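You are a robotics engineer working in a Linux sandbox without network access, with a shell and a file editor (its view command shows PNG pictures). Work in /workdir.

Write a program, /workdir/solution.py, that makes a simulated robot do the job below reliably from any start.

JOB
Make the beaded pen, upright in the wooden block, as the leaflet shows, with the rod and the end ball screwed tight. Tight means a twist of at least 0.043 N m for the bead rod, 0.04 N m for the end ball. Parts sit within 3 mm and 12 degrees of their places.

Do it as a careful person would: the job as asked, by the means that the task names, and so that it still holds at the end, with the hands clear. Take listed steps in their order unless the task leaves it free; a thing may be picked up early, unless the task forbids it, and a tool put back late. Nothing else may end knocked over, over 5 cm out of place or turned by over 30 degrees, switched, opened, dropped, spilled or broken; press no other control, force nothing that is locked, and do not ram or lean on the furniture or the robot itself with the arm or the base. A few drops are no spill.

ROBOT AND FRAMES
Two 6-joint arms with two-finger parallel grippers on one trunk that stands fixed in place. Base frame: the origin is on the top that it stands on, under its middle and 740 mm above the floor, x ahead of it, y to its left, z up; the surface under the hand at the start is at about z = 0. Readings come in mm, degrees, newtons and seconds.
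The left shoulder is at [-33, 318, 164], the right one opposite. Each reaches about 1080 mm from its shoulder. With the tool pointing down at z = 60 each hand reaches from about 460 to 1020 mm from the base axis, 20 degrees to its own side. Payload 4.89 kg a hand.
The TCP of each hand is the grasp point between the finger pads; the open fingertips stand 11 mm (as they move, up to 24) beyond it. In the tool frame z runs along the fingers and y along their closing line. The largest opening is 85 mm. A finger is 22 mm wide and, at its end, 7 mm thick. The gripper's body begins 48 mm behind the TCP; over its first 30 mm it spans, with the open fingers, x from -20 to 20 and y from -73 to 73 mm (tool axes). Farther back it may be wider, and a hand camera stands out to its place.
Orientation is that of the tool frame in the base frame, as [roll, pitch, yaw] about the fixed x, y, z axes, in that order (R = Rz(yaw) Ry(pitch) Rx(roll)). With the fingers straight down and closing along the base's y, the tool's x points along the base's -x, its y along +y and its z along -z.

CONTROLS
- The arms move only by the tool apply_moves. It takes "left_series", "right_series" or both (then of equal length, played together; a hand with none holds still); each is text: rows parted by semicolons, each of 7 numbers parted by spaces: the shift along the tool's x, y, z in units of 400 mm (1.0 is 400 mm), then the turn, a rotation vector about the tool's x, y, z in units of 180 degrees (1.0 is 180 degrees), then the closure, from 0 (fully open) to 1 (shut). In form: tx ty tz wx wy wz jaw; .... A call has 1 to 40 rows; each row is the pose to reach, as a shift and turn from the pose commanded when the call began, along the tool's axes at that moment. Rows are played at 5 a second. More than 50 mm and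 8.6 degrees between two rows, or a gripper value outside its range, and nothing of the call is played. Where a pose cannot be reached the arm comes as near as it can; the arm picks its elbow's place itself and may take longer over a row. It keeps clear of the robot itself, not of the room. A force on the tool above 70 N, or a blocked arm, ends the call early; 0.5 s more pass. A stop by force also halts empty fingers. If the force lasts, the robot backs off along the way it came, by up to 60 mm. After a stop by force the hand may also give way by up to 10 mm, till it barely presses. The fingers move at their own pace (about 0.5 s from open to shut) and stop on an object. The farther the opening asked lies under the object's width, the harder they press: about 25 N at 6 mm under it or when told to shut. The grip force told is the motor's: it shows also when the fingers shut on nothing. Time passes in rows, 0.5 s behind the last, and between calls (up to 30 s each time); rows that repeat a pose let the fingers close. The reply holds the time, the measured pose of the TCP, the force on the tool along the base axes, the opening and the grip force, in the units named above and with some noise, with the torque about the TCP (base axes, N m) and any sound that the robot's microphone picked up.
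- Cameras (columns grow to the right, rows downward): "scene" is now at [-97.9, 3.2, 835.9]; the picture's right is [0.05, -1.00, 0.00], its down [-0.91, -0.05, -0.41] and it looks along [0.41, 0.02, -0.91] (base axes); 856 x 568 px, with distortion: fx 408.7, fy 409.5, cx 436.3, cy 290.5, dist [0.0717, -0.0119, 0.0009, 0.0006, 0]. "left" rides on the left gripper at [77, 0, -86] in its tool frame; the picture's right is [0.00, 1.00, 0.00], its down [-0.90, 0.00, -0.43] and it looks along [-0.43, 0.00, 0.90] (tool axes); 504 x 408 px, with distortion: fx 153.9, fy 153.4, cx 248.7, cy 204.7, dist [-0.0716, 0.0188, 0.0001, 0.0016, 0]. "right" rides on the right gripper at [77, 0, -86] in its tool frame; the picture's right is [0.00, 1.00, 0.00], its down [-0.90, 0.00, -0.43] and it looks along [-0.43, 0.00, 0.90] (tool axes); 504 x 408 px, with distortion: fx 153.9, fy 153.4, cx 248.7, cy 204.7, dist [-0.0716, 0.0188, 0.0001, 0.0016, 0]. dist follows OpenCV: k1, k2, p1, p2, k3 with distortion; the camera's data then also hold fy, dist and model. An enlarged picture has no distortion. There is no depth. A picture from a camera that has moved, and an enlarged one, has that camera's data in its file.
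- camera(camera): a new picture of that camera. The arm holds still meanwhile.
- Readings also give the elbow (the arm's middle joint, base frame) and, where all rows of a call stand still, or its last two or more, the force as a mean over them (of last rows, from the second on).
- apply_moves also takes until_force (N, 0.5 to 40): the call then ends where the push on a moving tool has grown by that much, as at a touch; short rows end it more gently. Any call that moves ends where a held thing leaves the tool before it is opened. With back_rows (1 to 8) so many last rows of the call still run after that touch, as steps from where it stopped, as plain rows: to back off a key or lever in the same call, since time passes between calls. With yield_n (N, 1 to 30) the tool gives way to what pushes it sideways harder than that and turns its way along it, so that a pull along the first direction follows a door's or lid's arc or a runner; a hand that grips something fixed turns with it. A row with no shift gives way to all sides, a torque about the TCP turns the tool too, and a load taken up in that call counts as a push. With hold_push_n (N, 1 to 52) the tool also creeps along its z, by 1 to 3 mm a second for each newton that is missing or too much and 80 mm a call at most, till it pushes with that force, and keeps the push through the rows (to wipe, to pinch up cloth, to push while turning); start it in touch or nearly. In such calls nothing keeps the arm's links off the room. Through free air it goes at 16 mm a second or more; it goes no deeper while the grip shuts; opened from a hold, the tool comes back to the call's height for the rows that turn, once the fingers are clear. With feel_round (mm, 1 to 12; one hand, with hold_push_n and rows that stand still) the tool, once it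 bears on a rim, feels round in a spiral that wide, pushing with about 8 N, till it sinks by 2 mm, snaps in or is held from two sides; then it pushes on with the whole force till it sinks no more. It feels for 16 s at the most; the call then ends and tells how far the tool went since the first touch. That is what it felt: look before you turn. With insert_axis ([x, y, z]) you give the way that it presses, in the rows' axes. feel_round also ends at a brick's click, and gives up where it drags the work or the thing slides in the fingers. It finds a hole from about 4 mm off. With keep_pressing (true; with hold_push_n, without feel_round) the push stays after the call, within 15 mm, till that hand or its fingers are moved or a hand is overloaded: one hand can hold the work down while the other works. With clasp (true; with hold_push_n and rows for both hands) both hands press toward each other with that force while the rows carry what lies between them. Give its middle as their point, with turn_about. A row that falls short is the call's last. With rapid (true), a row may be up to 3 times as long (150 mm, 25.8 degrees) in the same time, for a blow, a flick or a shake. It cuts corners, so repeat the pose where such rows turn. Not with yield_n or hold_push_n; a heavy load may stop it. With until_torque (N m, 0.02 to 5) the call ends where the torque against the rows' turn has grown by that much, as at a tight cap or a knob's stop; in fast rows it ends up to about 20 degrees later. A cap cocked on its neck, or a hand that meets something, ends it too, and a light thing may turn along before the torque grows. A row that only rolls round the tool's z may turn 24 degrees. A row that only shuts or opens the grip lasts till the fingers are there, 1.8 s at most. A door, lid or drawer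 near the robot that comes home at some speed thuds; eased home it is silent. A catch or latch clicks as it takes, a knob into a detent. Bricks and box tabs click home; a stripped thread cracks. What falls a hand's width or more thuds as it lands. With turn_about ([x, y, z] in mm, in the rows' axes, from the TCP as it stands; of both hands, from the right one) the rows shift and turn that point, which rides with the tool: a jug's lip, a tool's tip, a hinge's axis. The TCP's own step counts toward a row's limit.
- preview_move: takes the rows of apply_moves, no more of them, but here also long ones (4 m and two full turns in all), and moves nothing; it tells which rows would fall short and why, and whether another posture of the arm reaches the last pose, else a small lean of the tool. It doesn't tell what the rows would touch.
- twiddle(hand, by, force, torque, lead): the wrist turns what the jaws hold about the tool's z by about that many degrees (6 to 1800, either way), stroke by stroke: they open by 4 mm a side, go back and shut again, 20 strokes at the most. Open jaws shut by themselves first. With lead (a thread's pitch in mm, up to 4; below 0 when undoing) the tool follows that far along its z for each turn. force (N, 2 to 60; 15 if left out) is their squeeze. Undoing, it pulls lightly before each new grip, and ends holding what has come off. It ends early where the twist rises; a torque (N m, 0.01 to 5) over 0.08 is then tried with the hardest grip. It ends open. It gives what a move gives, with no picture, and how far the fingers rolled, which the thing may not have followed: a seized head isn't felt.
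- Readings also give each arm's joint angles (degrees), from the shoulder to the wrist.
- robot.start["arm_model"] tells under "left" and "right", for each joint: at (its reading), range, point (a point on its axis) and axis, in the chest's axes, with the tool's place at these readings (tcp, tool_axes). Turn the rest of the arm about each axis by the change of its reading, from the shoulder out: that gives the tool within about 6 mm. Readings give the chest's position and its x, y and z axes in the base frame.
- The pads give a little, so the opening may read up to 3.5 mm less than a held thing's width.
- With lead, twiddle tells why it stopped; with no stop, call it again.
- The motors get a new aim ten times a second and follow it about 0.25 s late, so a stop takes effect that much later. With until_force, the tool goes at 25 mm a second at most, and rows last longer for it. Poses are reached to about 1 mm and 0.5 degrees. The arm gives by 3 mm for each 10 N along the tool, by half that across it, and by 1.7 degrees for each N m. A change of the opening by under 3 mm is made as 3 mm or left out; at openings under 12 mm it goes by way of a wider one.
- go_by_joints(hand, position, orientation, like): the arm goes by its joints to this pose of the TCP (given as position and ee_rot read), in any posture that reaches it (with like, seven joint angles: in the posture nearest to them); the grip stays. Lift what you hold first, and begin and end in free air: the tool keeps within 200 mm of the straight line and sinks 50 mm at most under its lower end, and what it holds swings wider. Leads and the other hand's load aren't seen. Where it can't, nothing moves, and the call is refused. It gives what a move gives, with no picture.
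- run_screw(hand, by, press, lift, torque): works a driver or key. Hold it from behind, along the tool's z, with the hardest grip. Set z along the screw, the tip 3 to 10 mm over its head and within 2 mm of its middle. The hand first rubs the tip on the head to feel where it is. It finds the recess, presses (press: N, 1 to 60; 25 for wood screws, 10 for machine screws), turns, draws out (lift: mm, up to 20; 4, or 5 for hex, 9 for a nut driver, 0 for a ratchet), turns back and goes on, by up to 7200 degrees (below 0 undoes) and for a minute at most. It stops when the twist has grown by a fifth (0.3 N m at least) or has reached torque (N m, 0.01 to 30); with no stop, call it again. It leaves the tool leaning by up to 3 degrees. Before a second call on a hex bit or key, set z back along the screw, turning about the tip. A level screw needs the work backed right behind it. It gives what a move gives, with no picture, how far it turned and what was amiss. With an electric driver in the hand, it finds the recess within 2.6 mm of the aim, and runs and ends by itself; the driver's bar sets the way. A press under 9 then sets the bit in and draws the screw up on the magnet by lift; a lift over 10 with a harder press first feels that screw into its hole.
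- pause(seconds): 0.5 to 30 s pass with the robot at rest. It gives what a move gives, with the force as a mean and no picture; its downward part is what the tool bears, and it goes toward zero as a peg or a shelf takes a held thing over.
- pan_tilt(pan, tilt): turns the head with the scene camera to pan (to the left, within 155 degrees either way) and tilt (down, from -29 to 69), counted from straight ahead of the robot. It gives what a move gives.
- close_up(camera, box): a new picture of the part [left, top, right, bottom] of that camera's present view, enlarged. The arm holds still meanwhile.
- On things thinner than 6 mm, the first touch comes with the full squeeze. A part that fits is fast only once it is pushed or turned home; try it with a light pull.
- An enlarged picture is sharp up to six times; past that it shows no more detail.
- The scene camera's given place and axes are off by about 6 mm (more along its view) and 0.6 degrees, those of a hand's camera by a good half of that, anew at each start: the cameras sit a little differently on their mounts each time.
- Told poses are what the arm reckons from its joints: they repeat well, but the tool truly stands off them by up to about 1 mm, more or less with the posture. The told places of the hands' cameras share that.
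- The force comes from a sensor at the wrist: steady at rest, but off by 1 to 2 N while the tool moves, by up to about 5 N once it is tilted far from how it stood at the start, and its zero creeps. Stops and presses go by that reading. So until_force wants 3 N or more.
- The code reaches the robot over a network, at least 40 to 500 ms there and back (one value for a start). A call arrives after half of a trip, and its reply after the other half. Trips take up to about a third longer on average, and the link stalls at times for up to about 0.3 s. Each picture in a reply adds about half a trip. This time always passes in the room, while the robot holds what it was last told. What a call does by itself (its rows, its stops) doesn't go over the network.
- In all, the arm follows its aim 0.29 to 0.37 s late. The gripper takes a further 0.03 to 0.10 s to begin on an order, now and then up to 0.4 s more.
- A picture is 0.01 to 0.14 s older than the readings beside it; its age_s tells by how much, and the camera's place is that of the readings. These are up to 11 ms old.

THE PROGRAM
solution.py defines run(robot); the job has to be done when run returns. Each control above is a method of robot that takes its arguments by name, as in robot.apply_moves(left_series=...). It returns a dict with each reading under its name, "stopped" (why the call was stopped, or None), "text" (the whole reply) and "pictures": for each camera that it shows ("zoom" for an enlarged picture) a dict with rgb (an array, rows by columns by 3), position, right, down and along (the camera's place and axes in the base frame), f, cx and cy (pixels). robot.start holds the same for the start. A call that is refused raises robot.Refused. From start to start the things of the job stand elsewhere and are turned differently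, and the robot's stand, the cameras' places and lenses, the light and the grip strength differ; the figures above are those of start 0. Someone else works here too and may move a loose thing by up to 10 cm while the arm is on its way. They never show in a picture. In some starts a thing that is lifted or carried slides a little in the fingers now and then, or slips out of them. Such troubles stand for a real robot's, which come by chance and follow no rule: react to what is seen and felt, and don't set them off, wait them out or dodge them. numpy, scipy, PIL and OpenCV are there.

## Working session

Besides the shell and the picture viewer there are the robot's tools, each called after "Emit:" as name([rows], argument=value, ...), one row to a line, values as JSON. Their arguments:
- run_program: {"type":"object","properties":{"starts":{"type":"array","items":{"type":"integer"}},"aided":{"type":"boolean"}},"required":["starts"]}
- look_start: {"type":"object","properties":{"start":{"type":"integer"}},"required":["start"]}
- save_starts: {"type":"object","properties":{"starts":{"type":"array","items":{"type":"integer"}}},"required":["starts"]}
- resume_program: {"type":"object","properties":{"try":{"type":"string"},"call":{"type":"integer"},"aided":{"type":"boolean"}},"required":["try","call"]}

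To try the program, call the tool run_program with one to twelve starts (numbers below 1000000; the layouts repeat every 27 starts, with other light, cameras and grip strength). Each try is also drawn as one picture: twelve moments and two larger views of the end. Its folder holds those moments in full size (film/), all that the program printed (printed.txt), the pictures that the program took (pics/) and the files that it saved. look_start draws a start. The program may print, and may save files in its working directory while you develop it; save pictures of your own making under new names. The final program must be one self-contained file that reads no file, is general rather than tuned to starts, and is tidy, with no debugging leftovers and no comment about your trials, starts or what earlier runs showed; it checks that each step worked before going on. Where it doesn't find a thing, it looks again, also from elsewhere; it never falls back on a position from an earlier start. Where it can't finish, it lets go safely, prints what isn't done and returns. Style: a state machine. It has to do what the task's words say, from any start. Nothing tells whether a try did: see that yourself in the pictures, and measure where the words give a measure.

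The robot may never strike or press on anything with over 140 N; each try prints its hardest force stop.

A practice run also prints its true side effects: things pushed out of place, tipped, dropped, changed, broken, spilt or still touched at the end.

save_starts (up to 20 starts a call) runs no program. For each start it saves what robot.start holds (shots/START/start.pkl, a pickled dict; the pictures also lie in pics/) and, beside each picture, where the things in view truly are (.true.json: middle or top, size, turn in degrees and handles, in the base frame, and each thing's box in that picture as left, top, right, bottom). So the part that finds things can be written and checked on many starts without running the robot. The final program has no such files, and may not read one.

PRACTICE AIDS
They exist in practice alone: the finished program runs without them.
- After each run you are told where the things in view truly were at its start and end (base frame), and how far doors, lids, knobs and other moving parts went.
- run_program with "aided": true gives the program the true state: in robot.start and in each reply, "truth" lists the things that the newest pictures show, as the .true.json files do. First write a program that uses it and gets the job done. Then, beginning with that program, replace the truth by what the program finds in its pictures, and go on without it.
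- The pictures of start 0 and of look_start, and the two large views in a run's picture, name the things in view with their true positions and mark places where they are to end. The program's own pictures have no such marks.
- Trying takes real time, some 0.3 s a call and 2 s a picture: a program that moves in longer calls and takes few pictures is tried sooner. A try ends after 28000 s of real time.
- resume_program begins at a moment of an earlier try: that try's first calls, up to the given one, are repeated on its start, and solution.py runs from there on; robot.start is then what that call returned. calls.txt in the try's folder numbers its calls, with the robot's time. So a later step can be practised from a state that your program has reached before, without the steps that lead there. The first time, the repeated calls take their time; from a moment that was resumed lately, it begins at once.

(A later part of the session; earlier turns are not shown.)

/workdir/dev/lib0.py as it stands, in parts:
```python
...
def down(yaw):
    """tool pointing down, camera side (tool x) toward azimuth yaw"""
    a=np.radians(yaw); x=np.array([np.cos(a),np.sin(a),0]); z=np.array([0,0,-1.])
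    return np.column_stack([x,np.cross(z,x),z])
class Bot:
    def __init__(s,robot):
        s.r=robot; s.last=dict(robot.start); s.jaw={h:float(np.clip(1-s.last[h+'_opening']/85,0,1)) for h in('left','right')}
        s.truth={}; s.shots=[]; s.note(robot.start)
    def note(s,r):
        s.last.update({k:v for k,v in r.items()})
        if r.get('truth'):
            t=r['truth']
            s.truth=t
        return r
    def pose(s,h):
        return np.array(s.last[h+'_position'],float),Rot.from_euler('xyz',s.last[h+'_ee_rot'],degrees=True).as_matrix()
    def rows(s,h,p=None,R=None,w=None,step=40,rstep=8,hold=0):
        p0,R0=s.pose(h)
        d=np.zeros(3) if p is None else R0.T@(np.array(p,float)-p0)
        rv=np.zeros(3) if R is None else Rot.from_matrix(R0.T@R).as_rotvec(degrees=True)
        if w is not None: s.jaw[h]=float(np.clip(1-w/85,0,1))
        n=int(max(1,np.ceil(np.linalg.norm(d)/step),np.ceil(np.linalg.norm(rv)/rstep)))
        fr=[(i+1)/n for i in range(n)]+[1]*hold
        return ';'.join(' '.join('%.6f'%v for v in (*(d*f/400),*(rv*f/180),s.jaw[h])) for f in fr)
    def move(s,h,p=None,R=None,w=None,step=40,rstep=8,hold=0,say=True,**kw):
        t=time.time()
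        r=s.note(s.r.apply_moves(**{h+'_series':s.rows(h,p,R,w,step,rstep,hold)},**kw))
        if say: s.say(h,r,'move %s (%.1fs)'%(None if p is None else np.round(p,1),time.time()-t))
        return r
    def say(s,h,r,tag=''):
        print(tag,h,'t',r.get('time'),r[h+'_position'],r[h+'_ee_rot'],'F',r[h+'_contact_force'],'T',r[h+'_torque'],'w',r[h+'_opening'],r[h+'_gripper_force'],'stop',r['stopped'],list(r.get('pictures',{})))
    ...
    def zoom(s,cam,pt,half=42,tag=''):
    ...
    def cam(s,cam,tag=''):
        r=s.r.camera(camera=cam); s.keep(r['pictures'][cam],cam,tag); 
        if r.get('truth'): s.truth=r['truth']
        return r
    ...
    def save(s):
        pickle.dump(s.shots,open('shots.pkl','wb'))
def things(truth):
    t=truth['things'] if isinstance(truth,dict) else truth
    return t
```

```bash
cd /workdir; head -60 runs/004_start0/printed.txt | cut -c1-600; ls runs/004_start0 runs/004_start0/pics | head -30
cat > dev/mont.py <<'E'
import sys,cv2,numpy as np,glob
# usage: mont.py out cols scale files...
out,cols,sc=sys.argv[1],int(sys.argv[2]),float(sys.argv[3]); fs=sys.argv[4:]
ims=[cv2.imread(f) for f in fs]
H,W=ims[0].shape[:2]; W,H=int(W*sc),int(H*sc)
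o=[]
for f,i in zip(fs,ims):
    i=cv2.resize(i,(W,H),interpolation=cv2.INTER_AREA if sc<1 else cv2.INTER_CUBIC); cv2.putText(i,f.split('/')[-1][:-4],(4,16),0,.5,(0,255,255),1); o.append(i)
while len(o)%cols:o.append(np.zeros((H,W,3),np.uint8))
cv2.imwrite(out,np.vstack([np.hstack(o[i:i+cols]) for i in range(0,len(o),cols)]))
E
python3 dev/mont.py tmp/m.png 3 1 $(ls runs/004_start0/pics/*zoom.png | head -6);  python3 dev/mont.py tmp/m2.png 3 1 $(ls runs/004_start0/pics/*left.png | head -7|tail -6)
```

```text
<class 'list'> [{'name': 'wooden pen block', 'centre': [232.0, -26.0, 23.0], 'size': [100.0, 100.0, 46.0], 'yaw': -94.0, 'tilt': 0, 'foot_top_z': [0.0, 46.0]}, {'name': 'short pen barrel', 'centre': [322.0, 233.0, 54.0], 'size': [12.0, 12.0, 71.0], 'yaw': -91.0, 'tilt': 0, 'foot_top_z': [18.0, 89.0]}, {'name': 'br
move [300   0 280] (0.8s) left t 2.1 [300.1, -0.3, 279.7] [179.8, 0.0, 135.0] F [-0.1, 0.2, -0.2] T [-0.01, -0.02, 0.01] w 85.2 0.0 stop None []
time: 2.1
left_position: [300.1, -0.3, 279.7]
left_ee_rot: [179.8, 0.0, 135.0]
left_contact_force: [-0.1, 0.2, -0.2]
left_torque: [-0.01, -0.02, 0.01]
left_opening: 85.2
left_gripper_force: 0.0
left_joint angles: [44.3, -2.8, 0.0, 102.6, 99.8, 90.2, -0.7]
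left_elbow: [40.0, 430.0, 589.1]
right_position: [447.2, -532.8, 277.3]
right_ee_rot: [179.9, 0.0, -180.0]
right_contact_force: [-0.2, -0.2, 0.1]
right_torque: [0.03, -0.02, 0.0]
right_opening: 85.2
right_gripper_force: 0.1
right_joint angles: [-35.7, -14.6, 0.0, 112.8, 98.1, 90.0, -35.7]
right_elbow: [-23.1, -352.0, 574.9]
left joints allow a turn about the tool's z of: [170.0, -170.0]
chest position: [-0.1, 0.2, 164.1]
chest axes: [[1.0, 0.0, 0.0], [0.0, 1.0, 0.0], [0.0, 0.0, 1.0]]
head pan, tilt: [3.0, 65.7]
['stopped', 'text', 'time', 'left_position', 'left_ee_rot', 'left_contact_force', 'left_torque', 'left_opening', 'left_gripper_force', 'left_joint angles', 'left_elbow', 'right_position', 'right_ee_rot', 'right_contact_force', 'right_torque', 'right_opening', 'right_gripper_force', 'right_joint angles', 'right_elbow', "left joints allow a turn about the tool's z of", 'chest position', 'chest axes', 'head pan, tilt', 'truth', 'pictures']
0.6428713798522949 taken ['stopped', 'text', 'taken', 'truth', 'pictures']
left hand would fall short: row 6, 7, 8, 9, 10, 11 (row 6: the arm would meet the other arm; short by 4.0 mm and 0.0 degrees; no clear posture reaches the last pose from here)
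move [232. -26. 170.] (0.9s) left t 5.0 [231.6, -26.1, 170.5] [-179.8, 0.1, -180.0] F [0.2, 0.3, 0.2] T [-0.04, 0.03, 0.02] w 29.5 0.1 stop None []
move [232. -26.  81.] (0.7s) left t 6.5 [231.7, -25.3, 81.0] [-180.0, -0.1, 179.9] F [-0.3, 0.3, -0.1] T [-0.03, -0.03, 0.01] w 29.5 0.0 stop None []
move [232. -26.  81.] (0.8s) left t 7.7 [232.1, -26.5, 81.2] [179.9, -0.2, 179.9] F [-0.7, 0.1, -0.1] T [0.0, -0.1, 0.02] w 29.5 0.0 stop None []
0.5717756748199463
move [232. -26. 170.] (0.7s) left t 10.1 [231.9, -25.7, 169.3] [-180.0, -0.1, -180.0] F [0.1, 0.2, -1.0] T [-0.02, 0.02, -0.02] w 29.5 0.0 stop None []
move [322. 233. 170.] (0.9s) left t 12.5 [320.8, 232.6, 170.3] [-179.9, 0.1, 179.9] F [-0.2, 0.0, -0.1] T [0.0, -0.05, 0.01] w 29.5 0.1 stop None []
move [322. 233. 124.] (0.9s) left t 13.9 [321.8, 233.6, 124.5] [179.9, 0.1, 179.9] F [0.1, 0.0, -0.5] T [0.0, 0.0, 0.01] w 29.5 0.1 stop None []
move [322. 233. 124.] (0.5s) left t 15.0 [322.7, 233.0, 123.9] [179.9, 0.1, -179.6] F [-0.2, 0.5, 0.1] T [-0.08, -0.03, 0.01] w 29.5 0.0 stop None []
0.5987067222595215
move [322. 233. 170.] (0.6s) left t 17.2 [321.4, 232.8, 170.0] [-180.0, -0.1, 179.8] F [0.1, -0.1, -0.3] T [0.01, 0.02, -0.02] w 29.5 0.0 stop None []
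move [322. 163. 170.] (0.6s) left t 18.8 [322.8, 162.7, 170.2] [180.0, -0.2, -179.8] F [-0.5, 0.8, -0.5] T [-0.12, -0.06, 0.02] w 29.5 0.1 stop None []
move [322. 163. 131.] (1.0s) left t 20.0 [322.1, 163.6, 130.6] [-179.9, 0.3, 179.9] F [-0.2, 0.6, 0.2] T [-0.09, -0.02, 0.02] w 29.5 0.0 stop None []
move [322. 163. 131.] (0.5s) left t 21.1 [322.3, 162.7, 130.9] [-179.8, -0.1, 179.8] F [-0.6, 0.6, 0.0] T [-0.08, -0.08, 0.01] w 29.5 0.0 stop None []
0.683159351348877
move [322. 163. 170.] (0.5s) left t 23.2 [321.3, 162.8, 170.0] [179.8, 0.0, -179.7] F [0.3, 0.6, -1.3] T [-0.07, 0.04, 0.0] w 29.5 0.0 stop None []
move [237. 234. 170.] (0.6s) left t 24.7 [237.8, 234.2, 170.0] [180.0, 0.1, 179.9] F [0.0, 0.2, -0.3] T [-0.01, -0.01, 0.0] w 29.5 0.0 stop None []
move [237. 234. 149.] (0.8s) left t 25.9 [236.5, 234.2, 149.6] [179.9, 0.0, 179.9] F [-0.6, -0.1, -0.1] T [0.01, -0.1, 0.03] w 29.5 0.1 stop None []
move [237. 234. 149.] (0.4s) left t 27.1 [236.6, 234.1, 148.6] [180.0, 0.0, 179.9] F [-0.4, -0.3, 0.5] T [0.04, -0.06, 0.02] w 29.5 0.1 stop None []
0.5240142345428467
move [237. 234. 170.] (0.5s) left t 29.1 [237.3, 234.2, 170.0] [-180.0, 0.1, -179.7] F [-0.1, -0.4, -0.5] T [0.05, -0.01, -0.01] w 29.5 0.0 stop None []
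move [237. 164. 170.] (0.6s) left t 30.5 [236.4, 163.7, 170.5] [179.9, -0.2, 179.8] F [-0.1, -0.2, -0.3] T [0.02, 0.0, 0.01] w 29.5 0.1 stop None []
move [237. 164.  72.] (1.1s) left t 32.1 [237.2, 164.0, 71.8] [-179.7, 0.0, -179.7] F [-0.2, 0.2, 0.4] T [-0.02, -0.05, 0.02] w 29.5 0.0 stop None []
move [237. 164.  72.] (0.5s) left t 33.2 [237.4, 163.9, 71.8] [179.9, 0.0, 179.8] F [-0.1, 0.1, 0.3] T [-0.01, -0.02, 0.02] w 29.5 0.1 stop None []
0.6204156875610352
move [237. 164. 170.] (0.8s) left t 35.6 [236.6, 163.6, 170.1] [179.9, 0.1, 179.8] F [0.1, 0.1, -0.4] T [-0.02, 0.02, 0.0] w 29.5 0.2 stop None []
move [ 260. -211.  170.] (1.6s) left t 38.8 [262.0, -210.8, 170.7] [180.0, -0.2, -179.8] F [0.0, 0.7, -0.4] T [-0.11, 0.01, 0.01] w 29.5 0.1 stop None []
move [ 260. -211.   77.] (0.5s) left t 40.1 [261.3, -210.6, 133.1] [180.0, -0.2, -179.8] F [-0.2, 0.0, 0.6] T [0.01, -0.03, 0.02] w 29.5 0.0 stop None []
move [ 260. -211.   77.] (0.4s) left t 41.3 [261.4, -210.7, 133.3] [-179.9, -0.2, -179.8] F [0.0, -0.1, 0.4] T [0.01, -0.01, 0.03] w 29.5 0.0 stop None []
0.9210679531097412
move [ 260. -211.  170.] (0.4s) left t 43.4 [259.7, -211.2, 170.4] [-179.9, -0.1, -179.8] F [0.5, 0.6, -0.4] T [-0.08, 0.07, 0.0] w 29.5 0.0 stop None []
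move [ 192. -178.  170.] (0.4s) left t 44.7 [209.5, -185.9, 169.5] [-179.9, 0.4, 179.7] F [0.5, -0.4, -0.4] T [0.08, 0.07, 0.0] w 29.5 0.0 stop None []
move [ 192. -178.   66.] (0.4s) left t 45.9 [209.6, -185.9, 169.5] [180.0, 0.3, 179.7] F [0.8, 0.0, -0.3] T [0.02, 0.1, 0.02] w 29.5 0.1 stop None []
move [ 192. -178.   66.] (0.4s) left t 47.1 [209.6, -185.9, 169.5] [180.0, 0.3, 179.7] F [0.4, -0.2, -0.2] T [0.05, 0.04, 0.01] w 29.5 0.1 stop None []
0.9556748867034912
runs/004_start0:
calls.txt
film
film.png
pics
printed.txt
shots.pkl
solution.py

runs/004_start0/pics:
000_left.json
000_left.png
000_right.json
000_right.png
000_scene.json
000_scene.png
002_left.json
002_left.png
008_zoom.json
008_zoom.png
009_left.json
009_left.png
015_zoom.json
015_zoom.png
016_left.json
016_left.png
022_zoom.json
022_zoom.png
023_left.json
023_left.png
```

View /workdir/tmp/m.png

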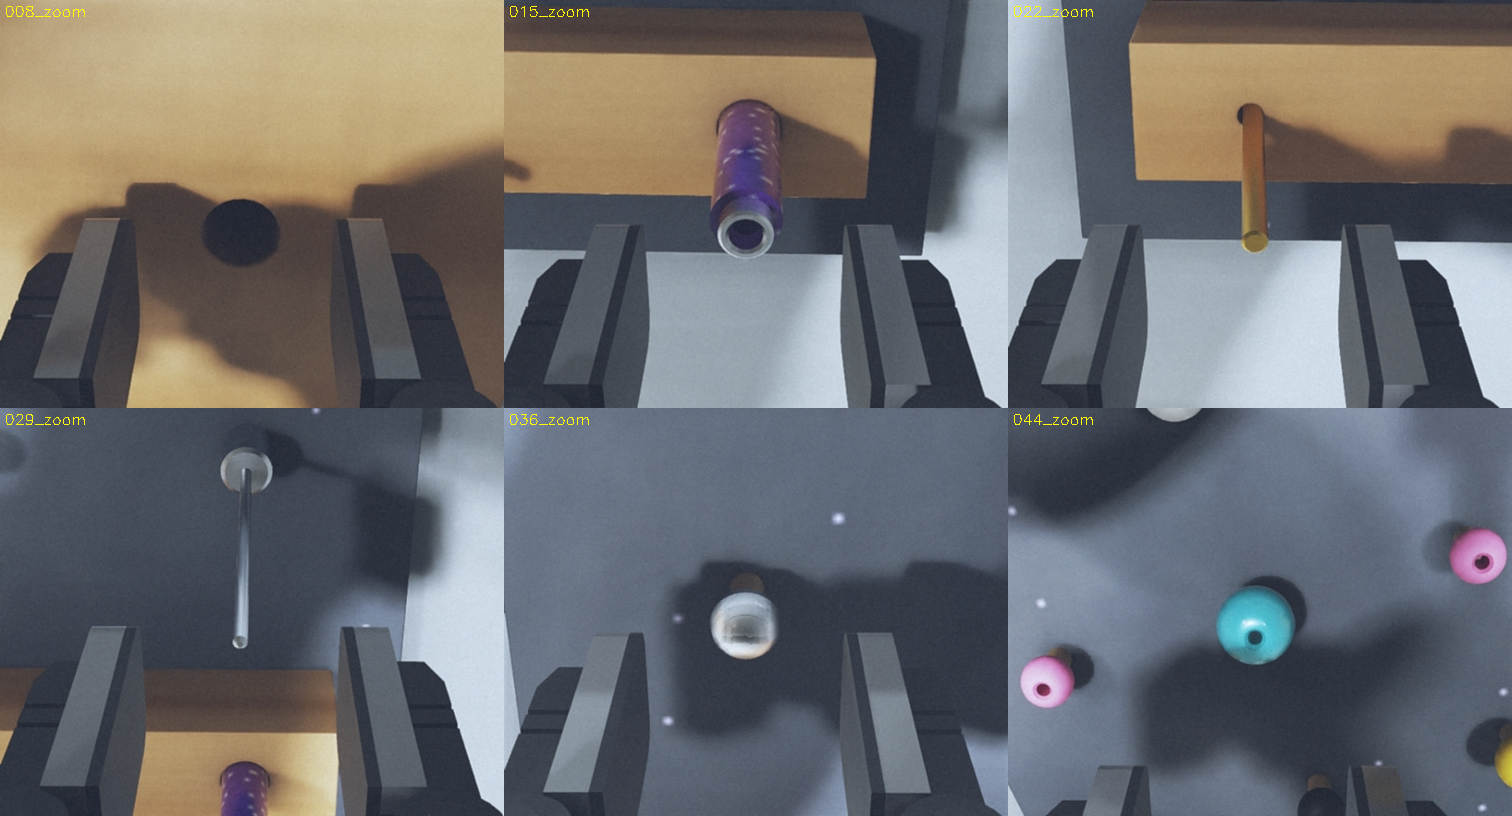

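View /workdir/runs/004_start0/film.png

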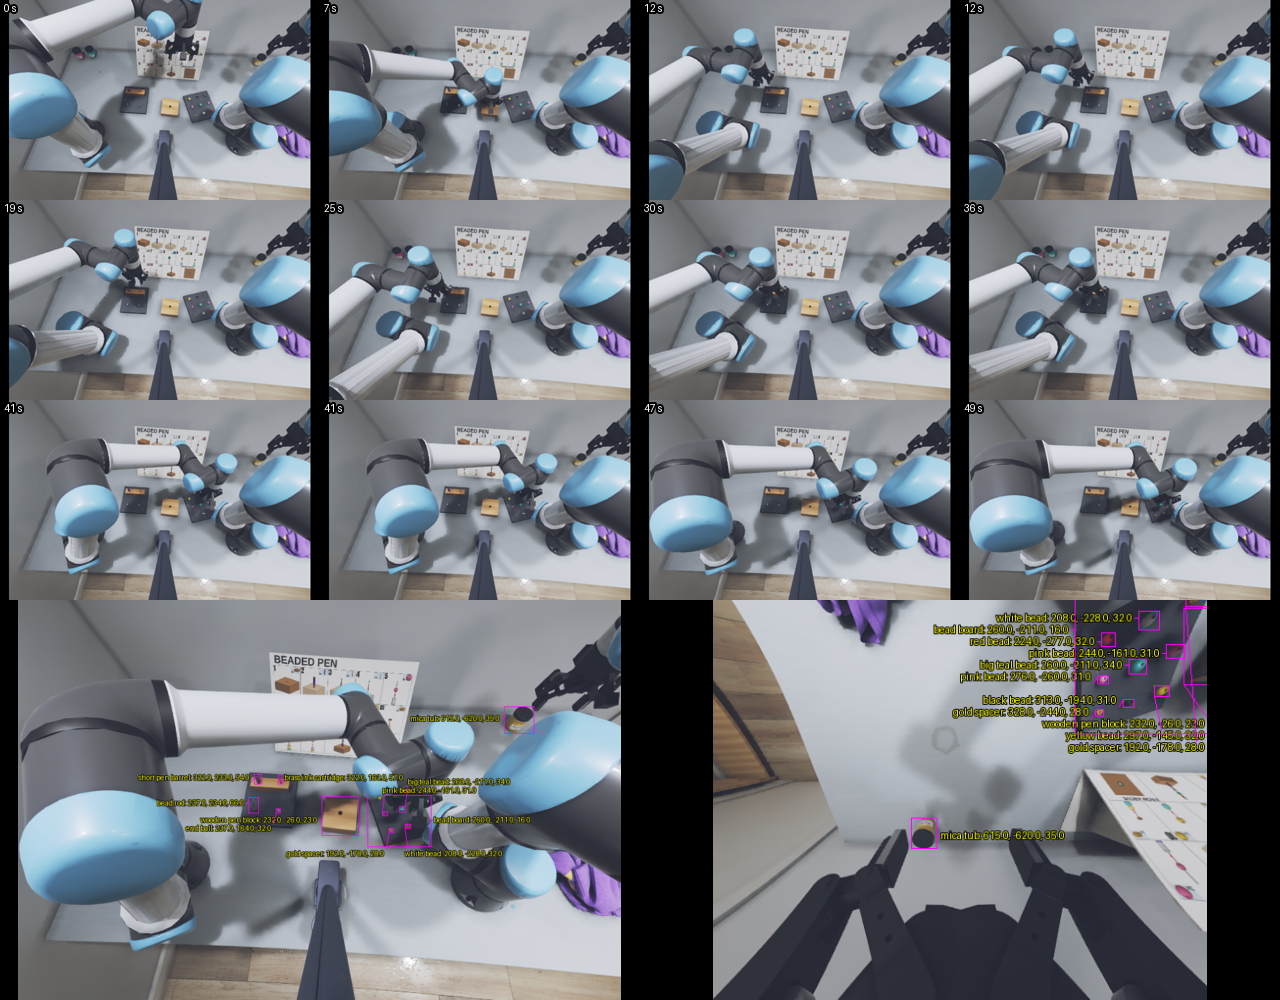

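```bash
cd /workdir; cat > dev/e2.py <<'E'
def run(robot):
    b=Bot(robot)
    T={t['name']:np.array(t['centre']) for t in things(b.truth)}
    b.move('left',[300,0,200],down(180),w=30)
    def raw(d,n=1,hold=0,jaw=0.65,tag=''):
        rows=';'.join('%f %f %f 0 0 0 %f'%(*(np.array(d)*min(i+1,n)/n/400),jaw) for i in range(n+hold))
        r=b.note(robot.apply_moves(left_series=rows)); print(tag,d,r['time'],r['left_position'],r['left_ee_rot'],r['left_opening'])
    for i in range(4): raw([0,0,0])
    for i in range(8): raw([0.2,0,0])
    for i in range(4): raw([0,0,1])
    for i in range(4): raw([0,0,3])
    for i in range(4):
        raw([0,0,30]); raw([0,0,-30])
    for i in range(3):
        raw([0,0,30],n=5,hold=3); raw([0,0,-30],n=5,hold=3)
    for i in range(3):
        raw([0,30,0]); r=b.note(robot.pause(seconds=1)); print('   pause',r['left_position'],r['left_ee_rot']); raw([0,-30,0])
E
cat dev/lib0.py dev/e2.py > solution.py
```

```text
(no output)
```

Emit:
run_program(starts=[0], aided=true)

```text
start 0: the program ran to its end; ended at 63 s after 44 calls; force stops 0; side effects: none; picture: runs/005_start0/film.png
truly, at the start (base frame, mm): wooden pen block middle [232.0, -26.0, 23.0], turned -94.0 degrees; short pen barrel middle [322.0, 233.0, 54.0], turned -91.0 degrees; brass ink cartridge middle [322.0, 163.0, 57.0], turned -91.0 degrees; pink bead middle [244.0, -161.0, 31.0], turned -72.0 degrees; gold spacer middle [328.0, -244.0, 28.0], turned -72.0 degrees; white bead middle [208.0, -228.0, 32.0], turned -72.0 degrees; big teal bead middle [260.0, -211.0, 34.0], turned -72.0 degrees; yellow bead middle [297.0, -145.0, 32.0], turned -72.0 degrees; gold spacer middle [192.0, -178.0, 28.0], turned -72.0 degrees; pink bead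 middle [276.0, -260.0, 31.0], turned -72.0 degrees; bead rod middle [237.0, 234.0, 66.0], turned -91.0 degrees; end ball middle [237.0, 164.0, 32.0], turned -91.0 degrees; beaded pen leaflet middle [557.0, -8.0, 133.0], turned -92.0 degrees; black bead middle [313.0, -194.0, 31.0], turned -72.0 degrees; mica tub middle [615.0, -620.0, 35.0], turned -74.0 degrees; bead board middle [260.0, -211.0, 16.0], turned -72.0 degrees
truly, at the end (base frame, mm): wooden pen block middle [232.0, -26.0, 23.0], turned -94.0 degrees; short pen barrel middle [322.0, 233.0, 54.0], turned -91.0 degrees; brass ink cartridge middle [322.0, 163.0, 57.0], turned -91.0 degrees; pink bead middle [244.0, -161.0, 31.0], turned -72.0 degrees; gold spacer middle [328.0, -244.0, 28.0], turned -72.0 degrees; white bead middle [208.0, -228.0, 32.0], turned -72.0 degrees; big teal bead middle [260.0, -211.0, 34.0], turned -72.0 degrees; yellow bead middle [297.0, -145.0, 32.0], turned -72.0 degrees; gold spacer middle [192.0, -178.0, 28.0], turned -72.0 degrees; pink bead middle [276.0, -260.0, 31.0], turned -72.0 degrees; bead rod middle [237.0, 234.0, 66.0], turned -91.0 degrees; end ball middle [237.0, 164.0, 32.0], turned -91.0 degrees; black bead middle [313.0, -194.0, 31.0], turned -72.0 degrees; pen parts board middle [282.0, 198.0, 24.0], turned -91.0 degrees; beaded pen leaflet middle [557.0, -8.0, 133.0], turned -92.0 degrees; bead board middle [260.0, -211.0, 16.0], turned -72.0 degrees
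0.0, 180.0] 30.0
 [0, 0, 0] 6.4 [300.1, 0.0, 200.2] [180.0, 0.0, 180.0] 30.0
 [0.2, 0, 0] 7.5 [300.1, 0.0, 200.2] [180.0, 0.0, 180.0] 30.0
 [0.2, 0, 0] 8.7 [300.1, 0.0, 200.2] [180.0, 0.0, 180.0] 30.0
 [0.2, 0, 0] 9.9 [299.2, 0.2, 200.4] [180.0, 0.0, 180.0] 30.0
 [0.2, 0, 0] 11.1 [299.2, 0.2, 200.4] [180.0, 0.0, 180.0] 30.0
 [0.2, 0, 0] 12.2 [299.2, 0.2, 200.4] [180.0, 0.0, 180.0] 30.0
 [0.2, 0, 0] 13.4 [299.2, 0.2, 200.4] [180.0, 0.0, 180.0] 30.0
 [0.2, 0, 0] 14.6 [299.2, 0.2, 200.4] [180.0, 0.0, 180.0] 30.0
 [0.2, 0, 0] 15.8 [298.2, 0.0, 200.4] [180.0, 0.0, 180.0] 30.0
 [0, 0, 1] 16.9 [298.2, -0.0, 199.2] [180.0, 0.0, 180.0] 30.0
 [0, 0, 1] 18.1 [298.1, -0.1, 198.3] [180.0, 0.0, 180.0] 30.0
 [0, 0, 1] 19.3 [298.2, -0.0, 197.1] [180.0, 0.0, 180.0] 30.0
 [0, 0, 1] 20.4 [298.2, -0.1, 195.9] [180.0, 0.0, 180.0] 30.0
 [0, 0, 3] 21.6 [298.1, 0.2, 193.0] [180.0, 0.0, 180.0] 30.0
 [0, 0, 3] 22.8 [298.3, 0.1, 189.7] [180.0, 0.0, 180.0] 30.0
 [0, 0, 3] 23.9 [298.3, 0.1, 186.7] [180.0, 0.0, 180.0] 30.0
 [0, 0, 3] 25.2 [298.2, 0.0, 183.9] [180.0, 0.0, 180.0] 30.0
 [0, 0, 30] 26.4 [298.2, -0.1, 154.3] [180.0, 0.0, 180.0] 30.0
 [0, 0, -30] 27.6 [298.5, -0.3, 184.0] [-179.9, 0.1, 180.0] 30.0
 [0, 0, 30] 28.8 [298.2, -0.1, 153.9] [180.0, 0.0, 180.0] 30.0
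 [0, 0, -30] 29.9 [298.5, -0.2, 183.9] [-179.9, 0.1, 180.0] 30.0
 [0, 0, 30] 31.1 [298.3, -0.3, 154.3] [180.0, 0.0, 180.0] 30.0
 [0, 0, -30] 32.3 [298.6, -0.2, 184.0] [-179.9, 0.1, 180.0] 30.0
 [0, 0, 30] 33.5 [298.4, -0.2, 154.1] [180.0, 0.0, 180.0] 30.0
 [0, 0, -30] 34.6 [298.2, 0.2, 183.9] [-179.9, 0.1, 180.0] 30.0
 [0, 0, 30] 37.2 [298.3, -0.2, 154.1] [180.0, 0.0, 180.0] 30.0
 [0, 0, -30] 39.8 [298.4, -0.1, 183.9] [180.0, 0.0, 180.0] 30.0
 [0, 0, 30] 42.3 [298.5, -0.2, 154.4] [180.0, 0.0, 180.0] 30.0
 [0, 0, -30] 44.9 [298.3, -0.3, 184.0] [180.0, 0.0, 180.0] 30.0
 [0, 0, 30] 47.5 [298.4, -0.1, 153.9] [180.0, 0.0, 180.0] 30.0
 [0, 0, -30] 50.1 [298.4, -0.0, 183.8] [180.0, 0.0, 180.0] 30.0
 [0, 30, 0] 51.2 [298.3, 29.8, 184.4] [-179.8, 0.0, -180.0] 30.0
   pause [298.3, 30.0, 184.5] [-180.0, 0.0, 180.0]
 [0, -30, 0] 54.2 [298.7, 0.0, 184.1] [179.9, 0.0, 180.0] 30.0
 [0, 30, 0] 55.4 [298.1, 29.3, 183.6] [-179.8, 0.0, -180.0] 30.0
   pause [298.1, 29.3, 183.5] [-180.0, 0.0, 180.0]
 [0, -30, 0] 58.3 [298.6, 0.4, 183.5] [179.9, 0.0, -179.9] 30.0
 [0, 30, 0] 59.5 [298.0, 29.5, 184.2] [-179.8, 0.0, 180.0] 30.0
   pause [298.0, 29.5, 184.2] [180.0, 0.0, -180.0]
 [0, -30, 0] 62.5 [298.6, 0.0, 184.2] [179.9, 0.0, -179.9] 30.0
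```

```bash
cd /workdir; cat $(ls -d runs/*|tail -1)/printed.txt | head -24
```

```text
move [300   0 200] (0.6s) left t 1.7 [300.2, -0.1, 200.3] [-179.9, 0.1, -179.9] F [0.4, -0.3, -0.4] T [0.06, 0.05, 0.01] w 30.0 0.0 stop None []
 [0, 0, 0] 2.9 [300.1, 0.0, 200.2] [180.0, 0.0, 180.0] 30.0
 [0, 0, 0] 4.0 [300.1, 0.0, 200.2] [180.0, 0.0, 180.0] 30.0
 [0, 0, 0] 5.2 [300.1, 0.0, 200.2] [180.0, 0.0, 180.0] 30.0
 [0, 0, 0] 6.4 [300.1, 0.0, 200.2] [180.0, 0.0, 180.0] 30.0
 [0.2, 0, 0] 7.5 [300.1, 0.0, 200.2] [180.0, 0.0, 180.0] 30.0
 [0.2, 0, 0] 8.7 [300.1, 0.0, 200.2] [180.0, 0.0, 180.0] 30.0
 [0.2, 0, 0] 9.9 [299.2, 0.2, 200.4] [180.0, 0.0, 180.0] 30.0
 [0.2, 0, 0] 11.1 [299.2, 0.2, 200.4] [180.0, 0.0, 180.0] 30.0
 [0.2, 0, 0] 12.2 [299.2, 0.2, 200.4] [180.0, 0.0, 180.0] 30.0
 [0.2, 0, 0] 13.4 [299.2, 0.2, 200.4] [180.0, 0.0, 180.0] 30.0
 [0.2, 0, 0] 14.6 [299.2, 0.2, 200.4] [180.0, 0.0, 180.0] 30.0
 [0.2, 0, 0] 15.8 [298.2, 0.0, 200.4] [180.0, 0.0, 180.0] 30.0
 [0, 0, 1] 16.9 [298.2, -0.0, 199.2] [180.0, 0.0, 180.0] 30.0
 [0, 0, 1] 18.1 [298.1, -0.1, 198.3] [180.0, 0.0, 180.0] 30.0
 [0, 0, 1] 19.3 [298.2, -0.0, 197.1] [180.0, 0.0, 180.0] 30.0
 [0, 0, 1] 20.4 [298.2, -0.1, 195.9] [180.0, 0.0, 180.0] 30.0
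 [0, 0, 3] 21.6 [298.1, 0.2, 193.0] [180.0, 0.0, 180.0] 30.0
 [0, 0, 3] 22.8 [298.3, 0.1, 189.7] [180.0, 0.0, 180.0] 30.0
 [0, 0, 3] 23.9 [298.3, 0.1, 186.7] [180.0, 0.0, 180.0] 30.0
 [0, 0, 3] 25.2 [298.2, 0.0, 183.9] [180.0, 0.0, 180.0] 30.0
 [0, 0, 30] 26.4 [298.2, -0.1, 154.3] [180.0, 0.0, 180.0] 30.0
 [0, 0, -30] 27.6 [298.5, -0.3, 184.0] [-179.9, 0.1, 180.0] 30.0
 [0, 0, 30] 28.8 [298.2, -0.1, 153.9] [180.0, 0.0, 180.0] 30.0
```

```bash
cd /workdir; python3 - <<'E'
s=open('dev/lib0.py').read()
s=s.replace("s.truth={}; s.shots=[]; s.note(robot.start)","s.truth={}; s.shots=[]; s.note(robot.start); s.cmd={h:s.pose(h) for h in('left','right')}")
s=s.replace("        p0,R0=s.pose(h)\n        d=","        p0,R0=s.cmd[h]\n        d=")
s=s.replace("        if say: s.say","        s.cmd[h]=s.pose(h) if r['stopped'] else (s.cmd[h][0] if p is None else np.array(p,float),s.cmd[h][1] if R is None else R)\n        if say: s.say")
s+='''
def tr(b,name):
    for t in things(b.truth):
        if t['name']==name: print('   TRUTH',{k:t[k] for k in t if k not in('box','size')})
'''
open('dev/lib0.py','w').write(s)
E
cat > dev/e3.py <<'E'
def run(robot):
    b=Bot(robot); L='left'
    T={t['name']:np.array(t['centre']) for t in things(b.truth)}
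    R=down(180)
    def at(n,z,dx=0,dy=0): return [T[n][0]+dx,T[n][1]+dy,z]
    B='wooden pen block'
    n='short pen barrel'
    b.move(L,at(n,200),R,w=30); b.move(L,at(n,88),hold=1); b.move(L,w=0,hold=2); b.zoom(L,at(n,70),tag='barrel gripped')
    b.move(L,at(n,140),step=10); b.zoom(L,at(n,100),tag='barrel lifted'); b.move(L,at(n,200)); b.move(L,at(B,200)); b.move(L,at(B,125),hold=1); b.zoom(L,at(B,65),tag='over block')
    for z in (105,95,85,78,72):
        r=b.move(L,at(B,z),step=3,until_force=8)
        if r['stopped']: print(r['text'][:300]); break
    b.say(L,b.note(robot.pause(seconds=.5)))
    b.move(L,w=30,hold=2); b.move(L,at(B,125)); b.zoom(L,at(B,65),tag='barrel in'); b.cam(L); tr(b,n); tr(b,B)
    b.move(L,at(B,200))
    n='brass ink cartridge'
    b.move(L,at(n,200),R,w=25); b.move(L,at(n,105),hold=1); b.move(L,w=0,hold=2); b.zoom(L,at(n,70),tag='cart gripped')
    b.move(L,at(n,160),step=10); b.zoom(L,at(n,110),tag='cart lifted'); b.cam(L); tr(b,n); b.move(L,at(n,200)); b.move(L,at(B,200)); b.move(L,at(B,175),hold=1); b.zoom(L,at(B,90),tag='over block')
    b.save()
E
cat dev/lib0.py dev/e3.py > solution.py
cat > dev/last.sh <<'E'
ls -d /workdir/runs/* | tail -1
E
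```

```text
(no output)
```

Emit:
run_program(starts=[0], aided=true)

```text
start 0: the program ran to its end; ended at 45 s after 32 calls; force stops 0; side effects: bp refill is still touched; picture: runs/006_start0/film.png
truly, at the start (base frame, mm): wooden pen block middle [232.0, -26.0, 23.0], turned -94.0 degrees; short pen barrel middle [322.0, 233.0, 54.0], turned -91.0 degrees; brass ink cartridge middle [322.0, 163.0, 57.0], turned -91.0 degrees; pink bead middle [244.0, -161.0, 31.0], turned -72.0 degrees; gold spacer middle [328.0, -244.0, 28.0], turned -72.0 degrees; white bead middle [208.0, -228.0, 32.0], turned -72.0 degrees; big teal bead middle [260.0, -211.0, 34.0], turned -72.0 degrees; yellow bead middle [297.0, -145.0, 32.0], turned -72.0 degrees; gold spacer middle [192.0, -178.0, 28.0], turned -72.0 degrees; pink bead middle [276.0, -260.0, 31.0], turned -72.0 degrees; bead rod middle [237.0, 234.0, 66.0], turned -91.0 degrees; end ball middle [237.0, 164.0, 32.0], turned -91.0 degrees; beaded pen leaflet middle [557.0, -8.0, 133.0], turned -92.0 degrees; black bead middle [313.0, -194.0, 31.0], turned -72.0 degrees; mica tub middle [615.0, -620.0, 35.0], turned -74.0 degrees; bead board middle [260.0, -211.0, 16.0], turned -72.0 degrees
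truly, at the end (base frame, mm): wooden pen block middle [232.0, -26.0, 23.0], turned -94.0 degrees; short pen barrel middle [232.0, -26.0, 46.0], turned -91.0 degrees; brass ink cartridge middle [232.0, -26.0, 127.0], turned -91.0 degrees; pink bead middle [244.0, -161.0, 31.0], turned -72.0 degrees; gold spacer middle [328.0, -244.0, 28.0], turned -72.0 degrees; white bead middle [208.0, -228.0, 32.0], turned -72.0 degrees; big teal bead middle [260.0, -211.0, 34.0], turned -72.0 degrees; yellow bead middle [297.0, -145.0, 32.0], turned -72.0 degrees; gold spacer middle [192.0, -178.0, 28.0], turned -72.0 degrees; pink bead middle [276.0, -260.0, 31.0], turned -72.0 degrees; bead rod middle [238.0, 234.0, 66.0], turned -91.0 degrees; end ball middle [237.0, 164.0, 32.0], turned -91.0 degrees; black bead middle [313.0, -194.0, 31.0], turned -72.0 degrees; bead board middle [260.0, -211.0, 16.0], turned -72.0 degrees; pen parts board middle [282.0, 198.0, 24.0], turned -91.0 degrees; red bead middle [224.0, -277.0, 32.0], turned -72.0 degrees
180.0] F [0.1, 0.8, 1.4] T [-0.07, -0.05, 0.02] w 12.0 24.6 stop stopped in row 2 (left hand): the force on the tool changed by as much as was asked; the commanded pose now lies on the row's line, as far along as the tool got []
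time: 23.6
left_position: [232.4, -26.2, 79.4]
left_ee_rot: [-180.0, 0.0, -180.0]
left_contact_force: [0.1, 0.8, 1.4]
left_torque: [-0.07, -0.05, 0.02]
left_opening: 12.0
left_gripper_force: 24.6
left_joint angles: [52.6, 9.1, 0.0, 122.8, 132.0, 90.0, 52.6]
left_elbow: [95.0, 361.9, 583.8]
right_pos
 left t 25.2 [232.3, -26.2, 79.4] [-180.0, 0.0, -180.0] F [-0.5, 1.0, 0.6] T [-0.08, -0.1, 0.02] w 12.0 24.7 stop None []
move None (1.2s) left t 27.0 [232.3, -26.2, 79.4] [-180.0, 0.0, -180.0] F [-0.8, 0.7, 0.4] T [-0.1, -0.12, 0.02] w 30.5 0.0 stop None []
move [232. -26. 125.] (0.6s) left t 28.3 [231.0, -25.9, 125.5] [-179.9, 0.1, -180.0] F [-0.2, 0.4, -0.8] T [-0.06, -0.03, -0.01] w 30.5 0.1 stop None []
   TRUTH {'name': 'short pen barrel', 'centre': [232.0, -26.0, 46.0], 'yaw': -91.0, 'tilt': 0, 'foot_top_z': [10.0, 81.0]}
   TRUTH {'name': 'wooden pen block', 'centre': [232.0, -26.0, 23.0], 'yaw': -94.0, 'tilt': 0, 'foot_top_z': [0.0, 46.0]}
move [232. -26. 200.] (0.6s) left t 30.6 [231.1, -25.8, 199.6] [-179.9, 0.1, -180.0] F [0.0, -0.1, -0.5] T [0.02, 0.0, 0.0] w 30.5 0.0 stop None []
move [322. 163. 200.] (1.0s) left t 32.8 [321.6, 162.9, 200.2] [-179.8, 0.0, 180.0] F [0.0, -0.5, -0.7] T [0.07, -0.01, 0.01] w 25.2 0.0 stop None []
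move [322. 163. 105.] (0.6s) left t 34.6 [321.2, 163.5, 105.5] [-180.0, 0.0, -180.0] F [0.4, -0.1, 0.2] T [0.01, 0.05, 0.02] w 25.2 0.0 stop None []
move None (0.8s) left t 36.3 [321.2, 163.5, 105.5] [-180.0, 0.0, -180.0] F [0.5, -0.4, 0.6] T [0.04, 0.07, 0.02] w 4.1 21.1 stop None []
move [322. 163. 160.] (1.6s) left t 38.9 [321.7, 163.3, 159.9] [-180.0, 0.0, -180.0] F [-0.1, 0.6, -1.0] T [-0.08, -0.02, 0.0] w 4.1 21.5 stop None []
   TRUTH {'name': 'brass ink cartridge', 'centre': [323.0, 163.0, 111.0], 'yaw': -91.0, 'tilt': 1, 'foot_top_z': [72.0, 151.0]}
move [322. 163. 200.] (0.8s) left t 41.0 [322.0, 163.2, 200.0] [-180.0, 0.0, -180.0] F [-0.4, 0.4, -0.4] T [-0.05, -0.06, 0.0] w 4.1 21.2 stop None []
move [232. -26. 200.] (1.5s) left t 43.1 [231.2, -25.6, 200.5] [-180.0, 0.0, -180.0] F [0.5, 0.1, -0.5] T [-0.01, 0.08, 0.01] w 4.1 21.4 stop None []
move [232. -26. 175.] (1.0s) left t 44.5 [231.9, -25.6, 174.8] [-180.0, 0.1, -180.0] F [0.1, -0.1, 0.3] T [0.03, 0.01, 0.03] w 4.1 20.9 stop None []
```

```bash
cd /workdir; D=$(sh dev/last.sh); cat $D/printed.txt | head -16 | cut -c1-220; python3 dev/mont.py tmp/m.png 4 0.9 $D/pics/*zoom.png; tail -3 $D/calls.txt
```

```text
move [322. 233. 200.] (0.9s) left t 2.5 [321.9, 232.7, 199.6] [-179.8, 0.1, 180.0] F [-0.3, -0.4, 0.1] T [0.07, -0.05, 0.01] w 30.0 0.0 stop None []
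move [322. 233.  88.] (0.6s) left t 4.2 [322.1, 232.6, 87.9] [-180.0, 0.0, -180.0] F [0.0, 0.0, 0.0] T [-0.01, -0.01, 0.02] w 30.0 0.1 stop None []
move None (0.9s) left t 6.0 [322.2, 232.9, 88.0] [-180.0, 0.0, -180.0] F [0.1, 0.6, 0.3] T [-0.09, 0.01, 0.0] w 12.0 24.8 stop None []
move [322. 233. 140.] (1.5s) left t 8.6 [321.9, 232.9, 139.7] [-180.0, 0.0, -180.0] F [0.2, -0.2, -1.0] T [0.03, 0.02, -0.02] w 12.0 24.9 stop None []
move [322. 233. 200.] (1.0s) left t 10.4 [321.6, 232.7, 199.7] [-180.0, 0.0, -180.0] F [-0.6, 0.3, -0.4] T [-0.04, -0.09, 0.0] w 12.0 24.7 stop None []
move [232. -26. 200.] (1.9s) left t 12.8 [231.5, -25.5, 200.1] [-180.0, 0.0, -180.0] F [0.5, 0.6, 0.1] T [-0.09, 0.08, 0.01] w 12.0 25.1 stop None []
move [232. -26. 125.] (1.2s) left t 14.3 [232.3, -25.9, 125.2] [-180.0, 0.0, -180.0] F [0.1, 0.3, 0.4] T [-0.04, 0.02, 0.02] w 12.0 24.8 stop None []
move [232. -26. 105.] (1.3s) left t 17.1 [232.2, -25.7, 105.2] [-180.0, 0.0, -180.0] F [-0.3, 0.0, 0.1] T [0.0, -0.06, 0.01] w 12.0 25.0 stop None []
move [232. -26.  95.] (0.9s) left t 18.9 [232.2, -25.8, 94.8] [-180.0, 0.0, -180.0] F [-0.4, 0.2, 0.7] T [-0.03, -0.07, 0.01] w 12.0 24.5 stop None []
move [232. -26.  85.] (1.6s) left t 20.7 [232.0, -25.9, 85.1] [-180.0, 0.0, -180.0] F [-0.1, 0.7, 0.3] T [-0.05, -0.03, 0.02] w 12.0 24.6 stop None []
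move [232. -26.  78.] (1.1s) left t 22.3 [232.2, -26.0, 79.5] [-180.0, 0.0, -180.0] F [-1.0, 1.5, 5.1] T [-0.07, -0.06, 0.02] w 12.0 25.0 stop None []
move [232. -26.  72.] (1.1s) left t 23.6 [232.4, -26.2, 79.4] [-180.0, 0.0, -180.0] F [0.1, 0.8, 1.4] T [-0.07, -0.05, 0.02] w 12.0 24.6 stop stopped in row 2 (left hand): the force on the tool changed by as much as was 
time: 23.6
left_position: [232.4, -26.2, 79.4]
left_ee_rot: [-180.0, 0.0, -180.0]
left_contact_force: [0.1, 0.8, 1.4]
30 43.1 s apply_moves
31 44.5 s apply_moves
32 44.8 s close_up
```

View /workdir/tmp/m.png

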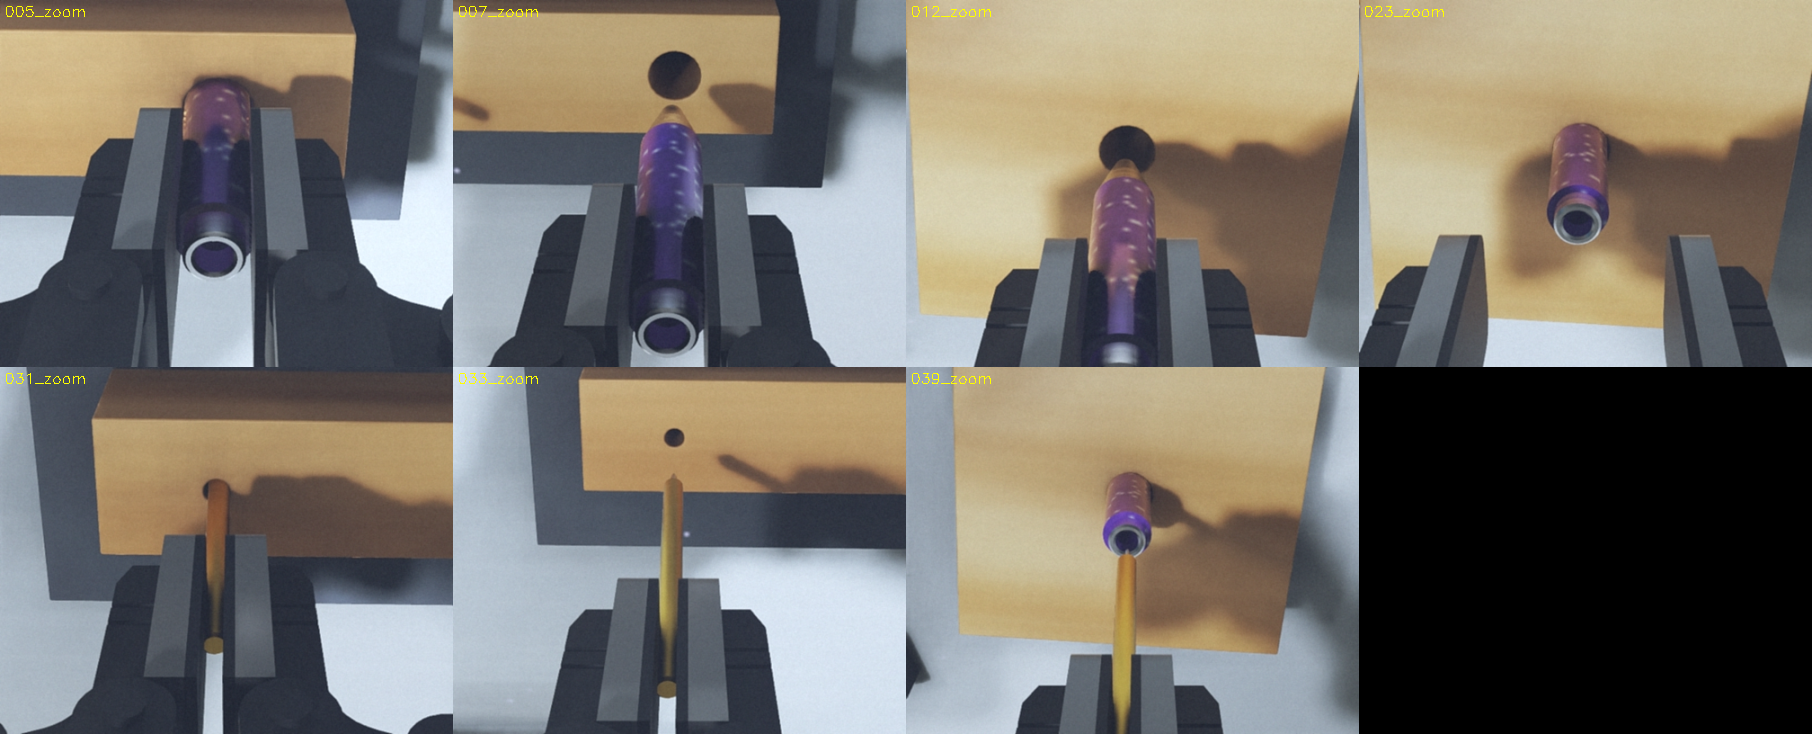

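```bash
cd /workdir; cat > dev/e4.py <<'E'
def run(robot):
    b=Bot.__new__(Bot); 
    r0=robot.pause(seconds=0.5); robot.start.update(r0) if isinstance(robot.start,dict) else None
    b=Bot(robot); L='left'; b.jaw[L]=1
    T={'wooden pen block':[232,-26],'bead rod':[237.5,234]}
    R=down(180)
    def at(n,z,dx=0,dy=0): return [T[n][0]+dx,T[n][1]+dy,z]
    def show(r): print('   TEXT',' | '.join(l for l in r['text'].split('\n') if not l.startswith(('right','chest','head','left_joint','left_elbow'))))
    B='wooden pen block'
    r=b.move(L,at(B,108),step=3,until_force=4)
    b.move(L,w=20,hold=2); b.move(L,at(B,125)); b.zoom(L,at(B,65),tag='cart in'); b.cam(L); tr(b,'brass ink cartridge')
    b.move(L,at(B,200))
    n='bead rod'
    b.move(L,at(n,200),R,w=25); b.move(L,at(n,105),hold=1); b.move(L,w=0,hold=2); b.zoom(L,at(n,70),tag='rod gripped')
    b.move(L,at(n,140),step=10); b.zoom(L,at(n,80),tag='rod lifted'); b.cam(L); tr(b,n); b.move(L,at(n,200)); b.move(L,at(B,200)); b.move(L,at(B,182),hold=1); b.zoom(L,at(B,100),tag='over block')
    r=b.move(L,at(B,155),step=1,until_force=4); b.zoom(L,at(B,90),tag='on barrel'); b.cam(L); tr(b,n)
    for i in range(4):
        r=b.note(robot.twiddle(hand=L,by=360,force=30,torque=0.07,lead=0.75)); show(r)
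        b.zoom(L,at(B,90),tag='tw'); b.cam(L); tr(b,n); tr(b,'short pen barrel'); tr(b,B)
    b.save()
E
cat dev/lib0.py dev/e4.py > solution.py
```

```text
(no output)
```

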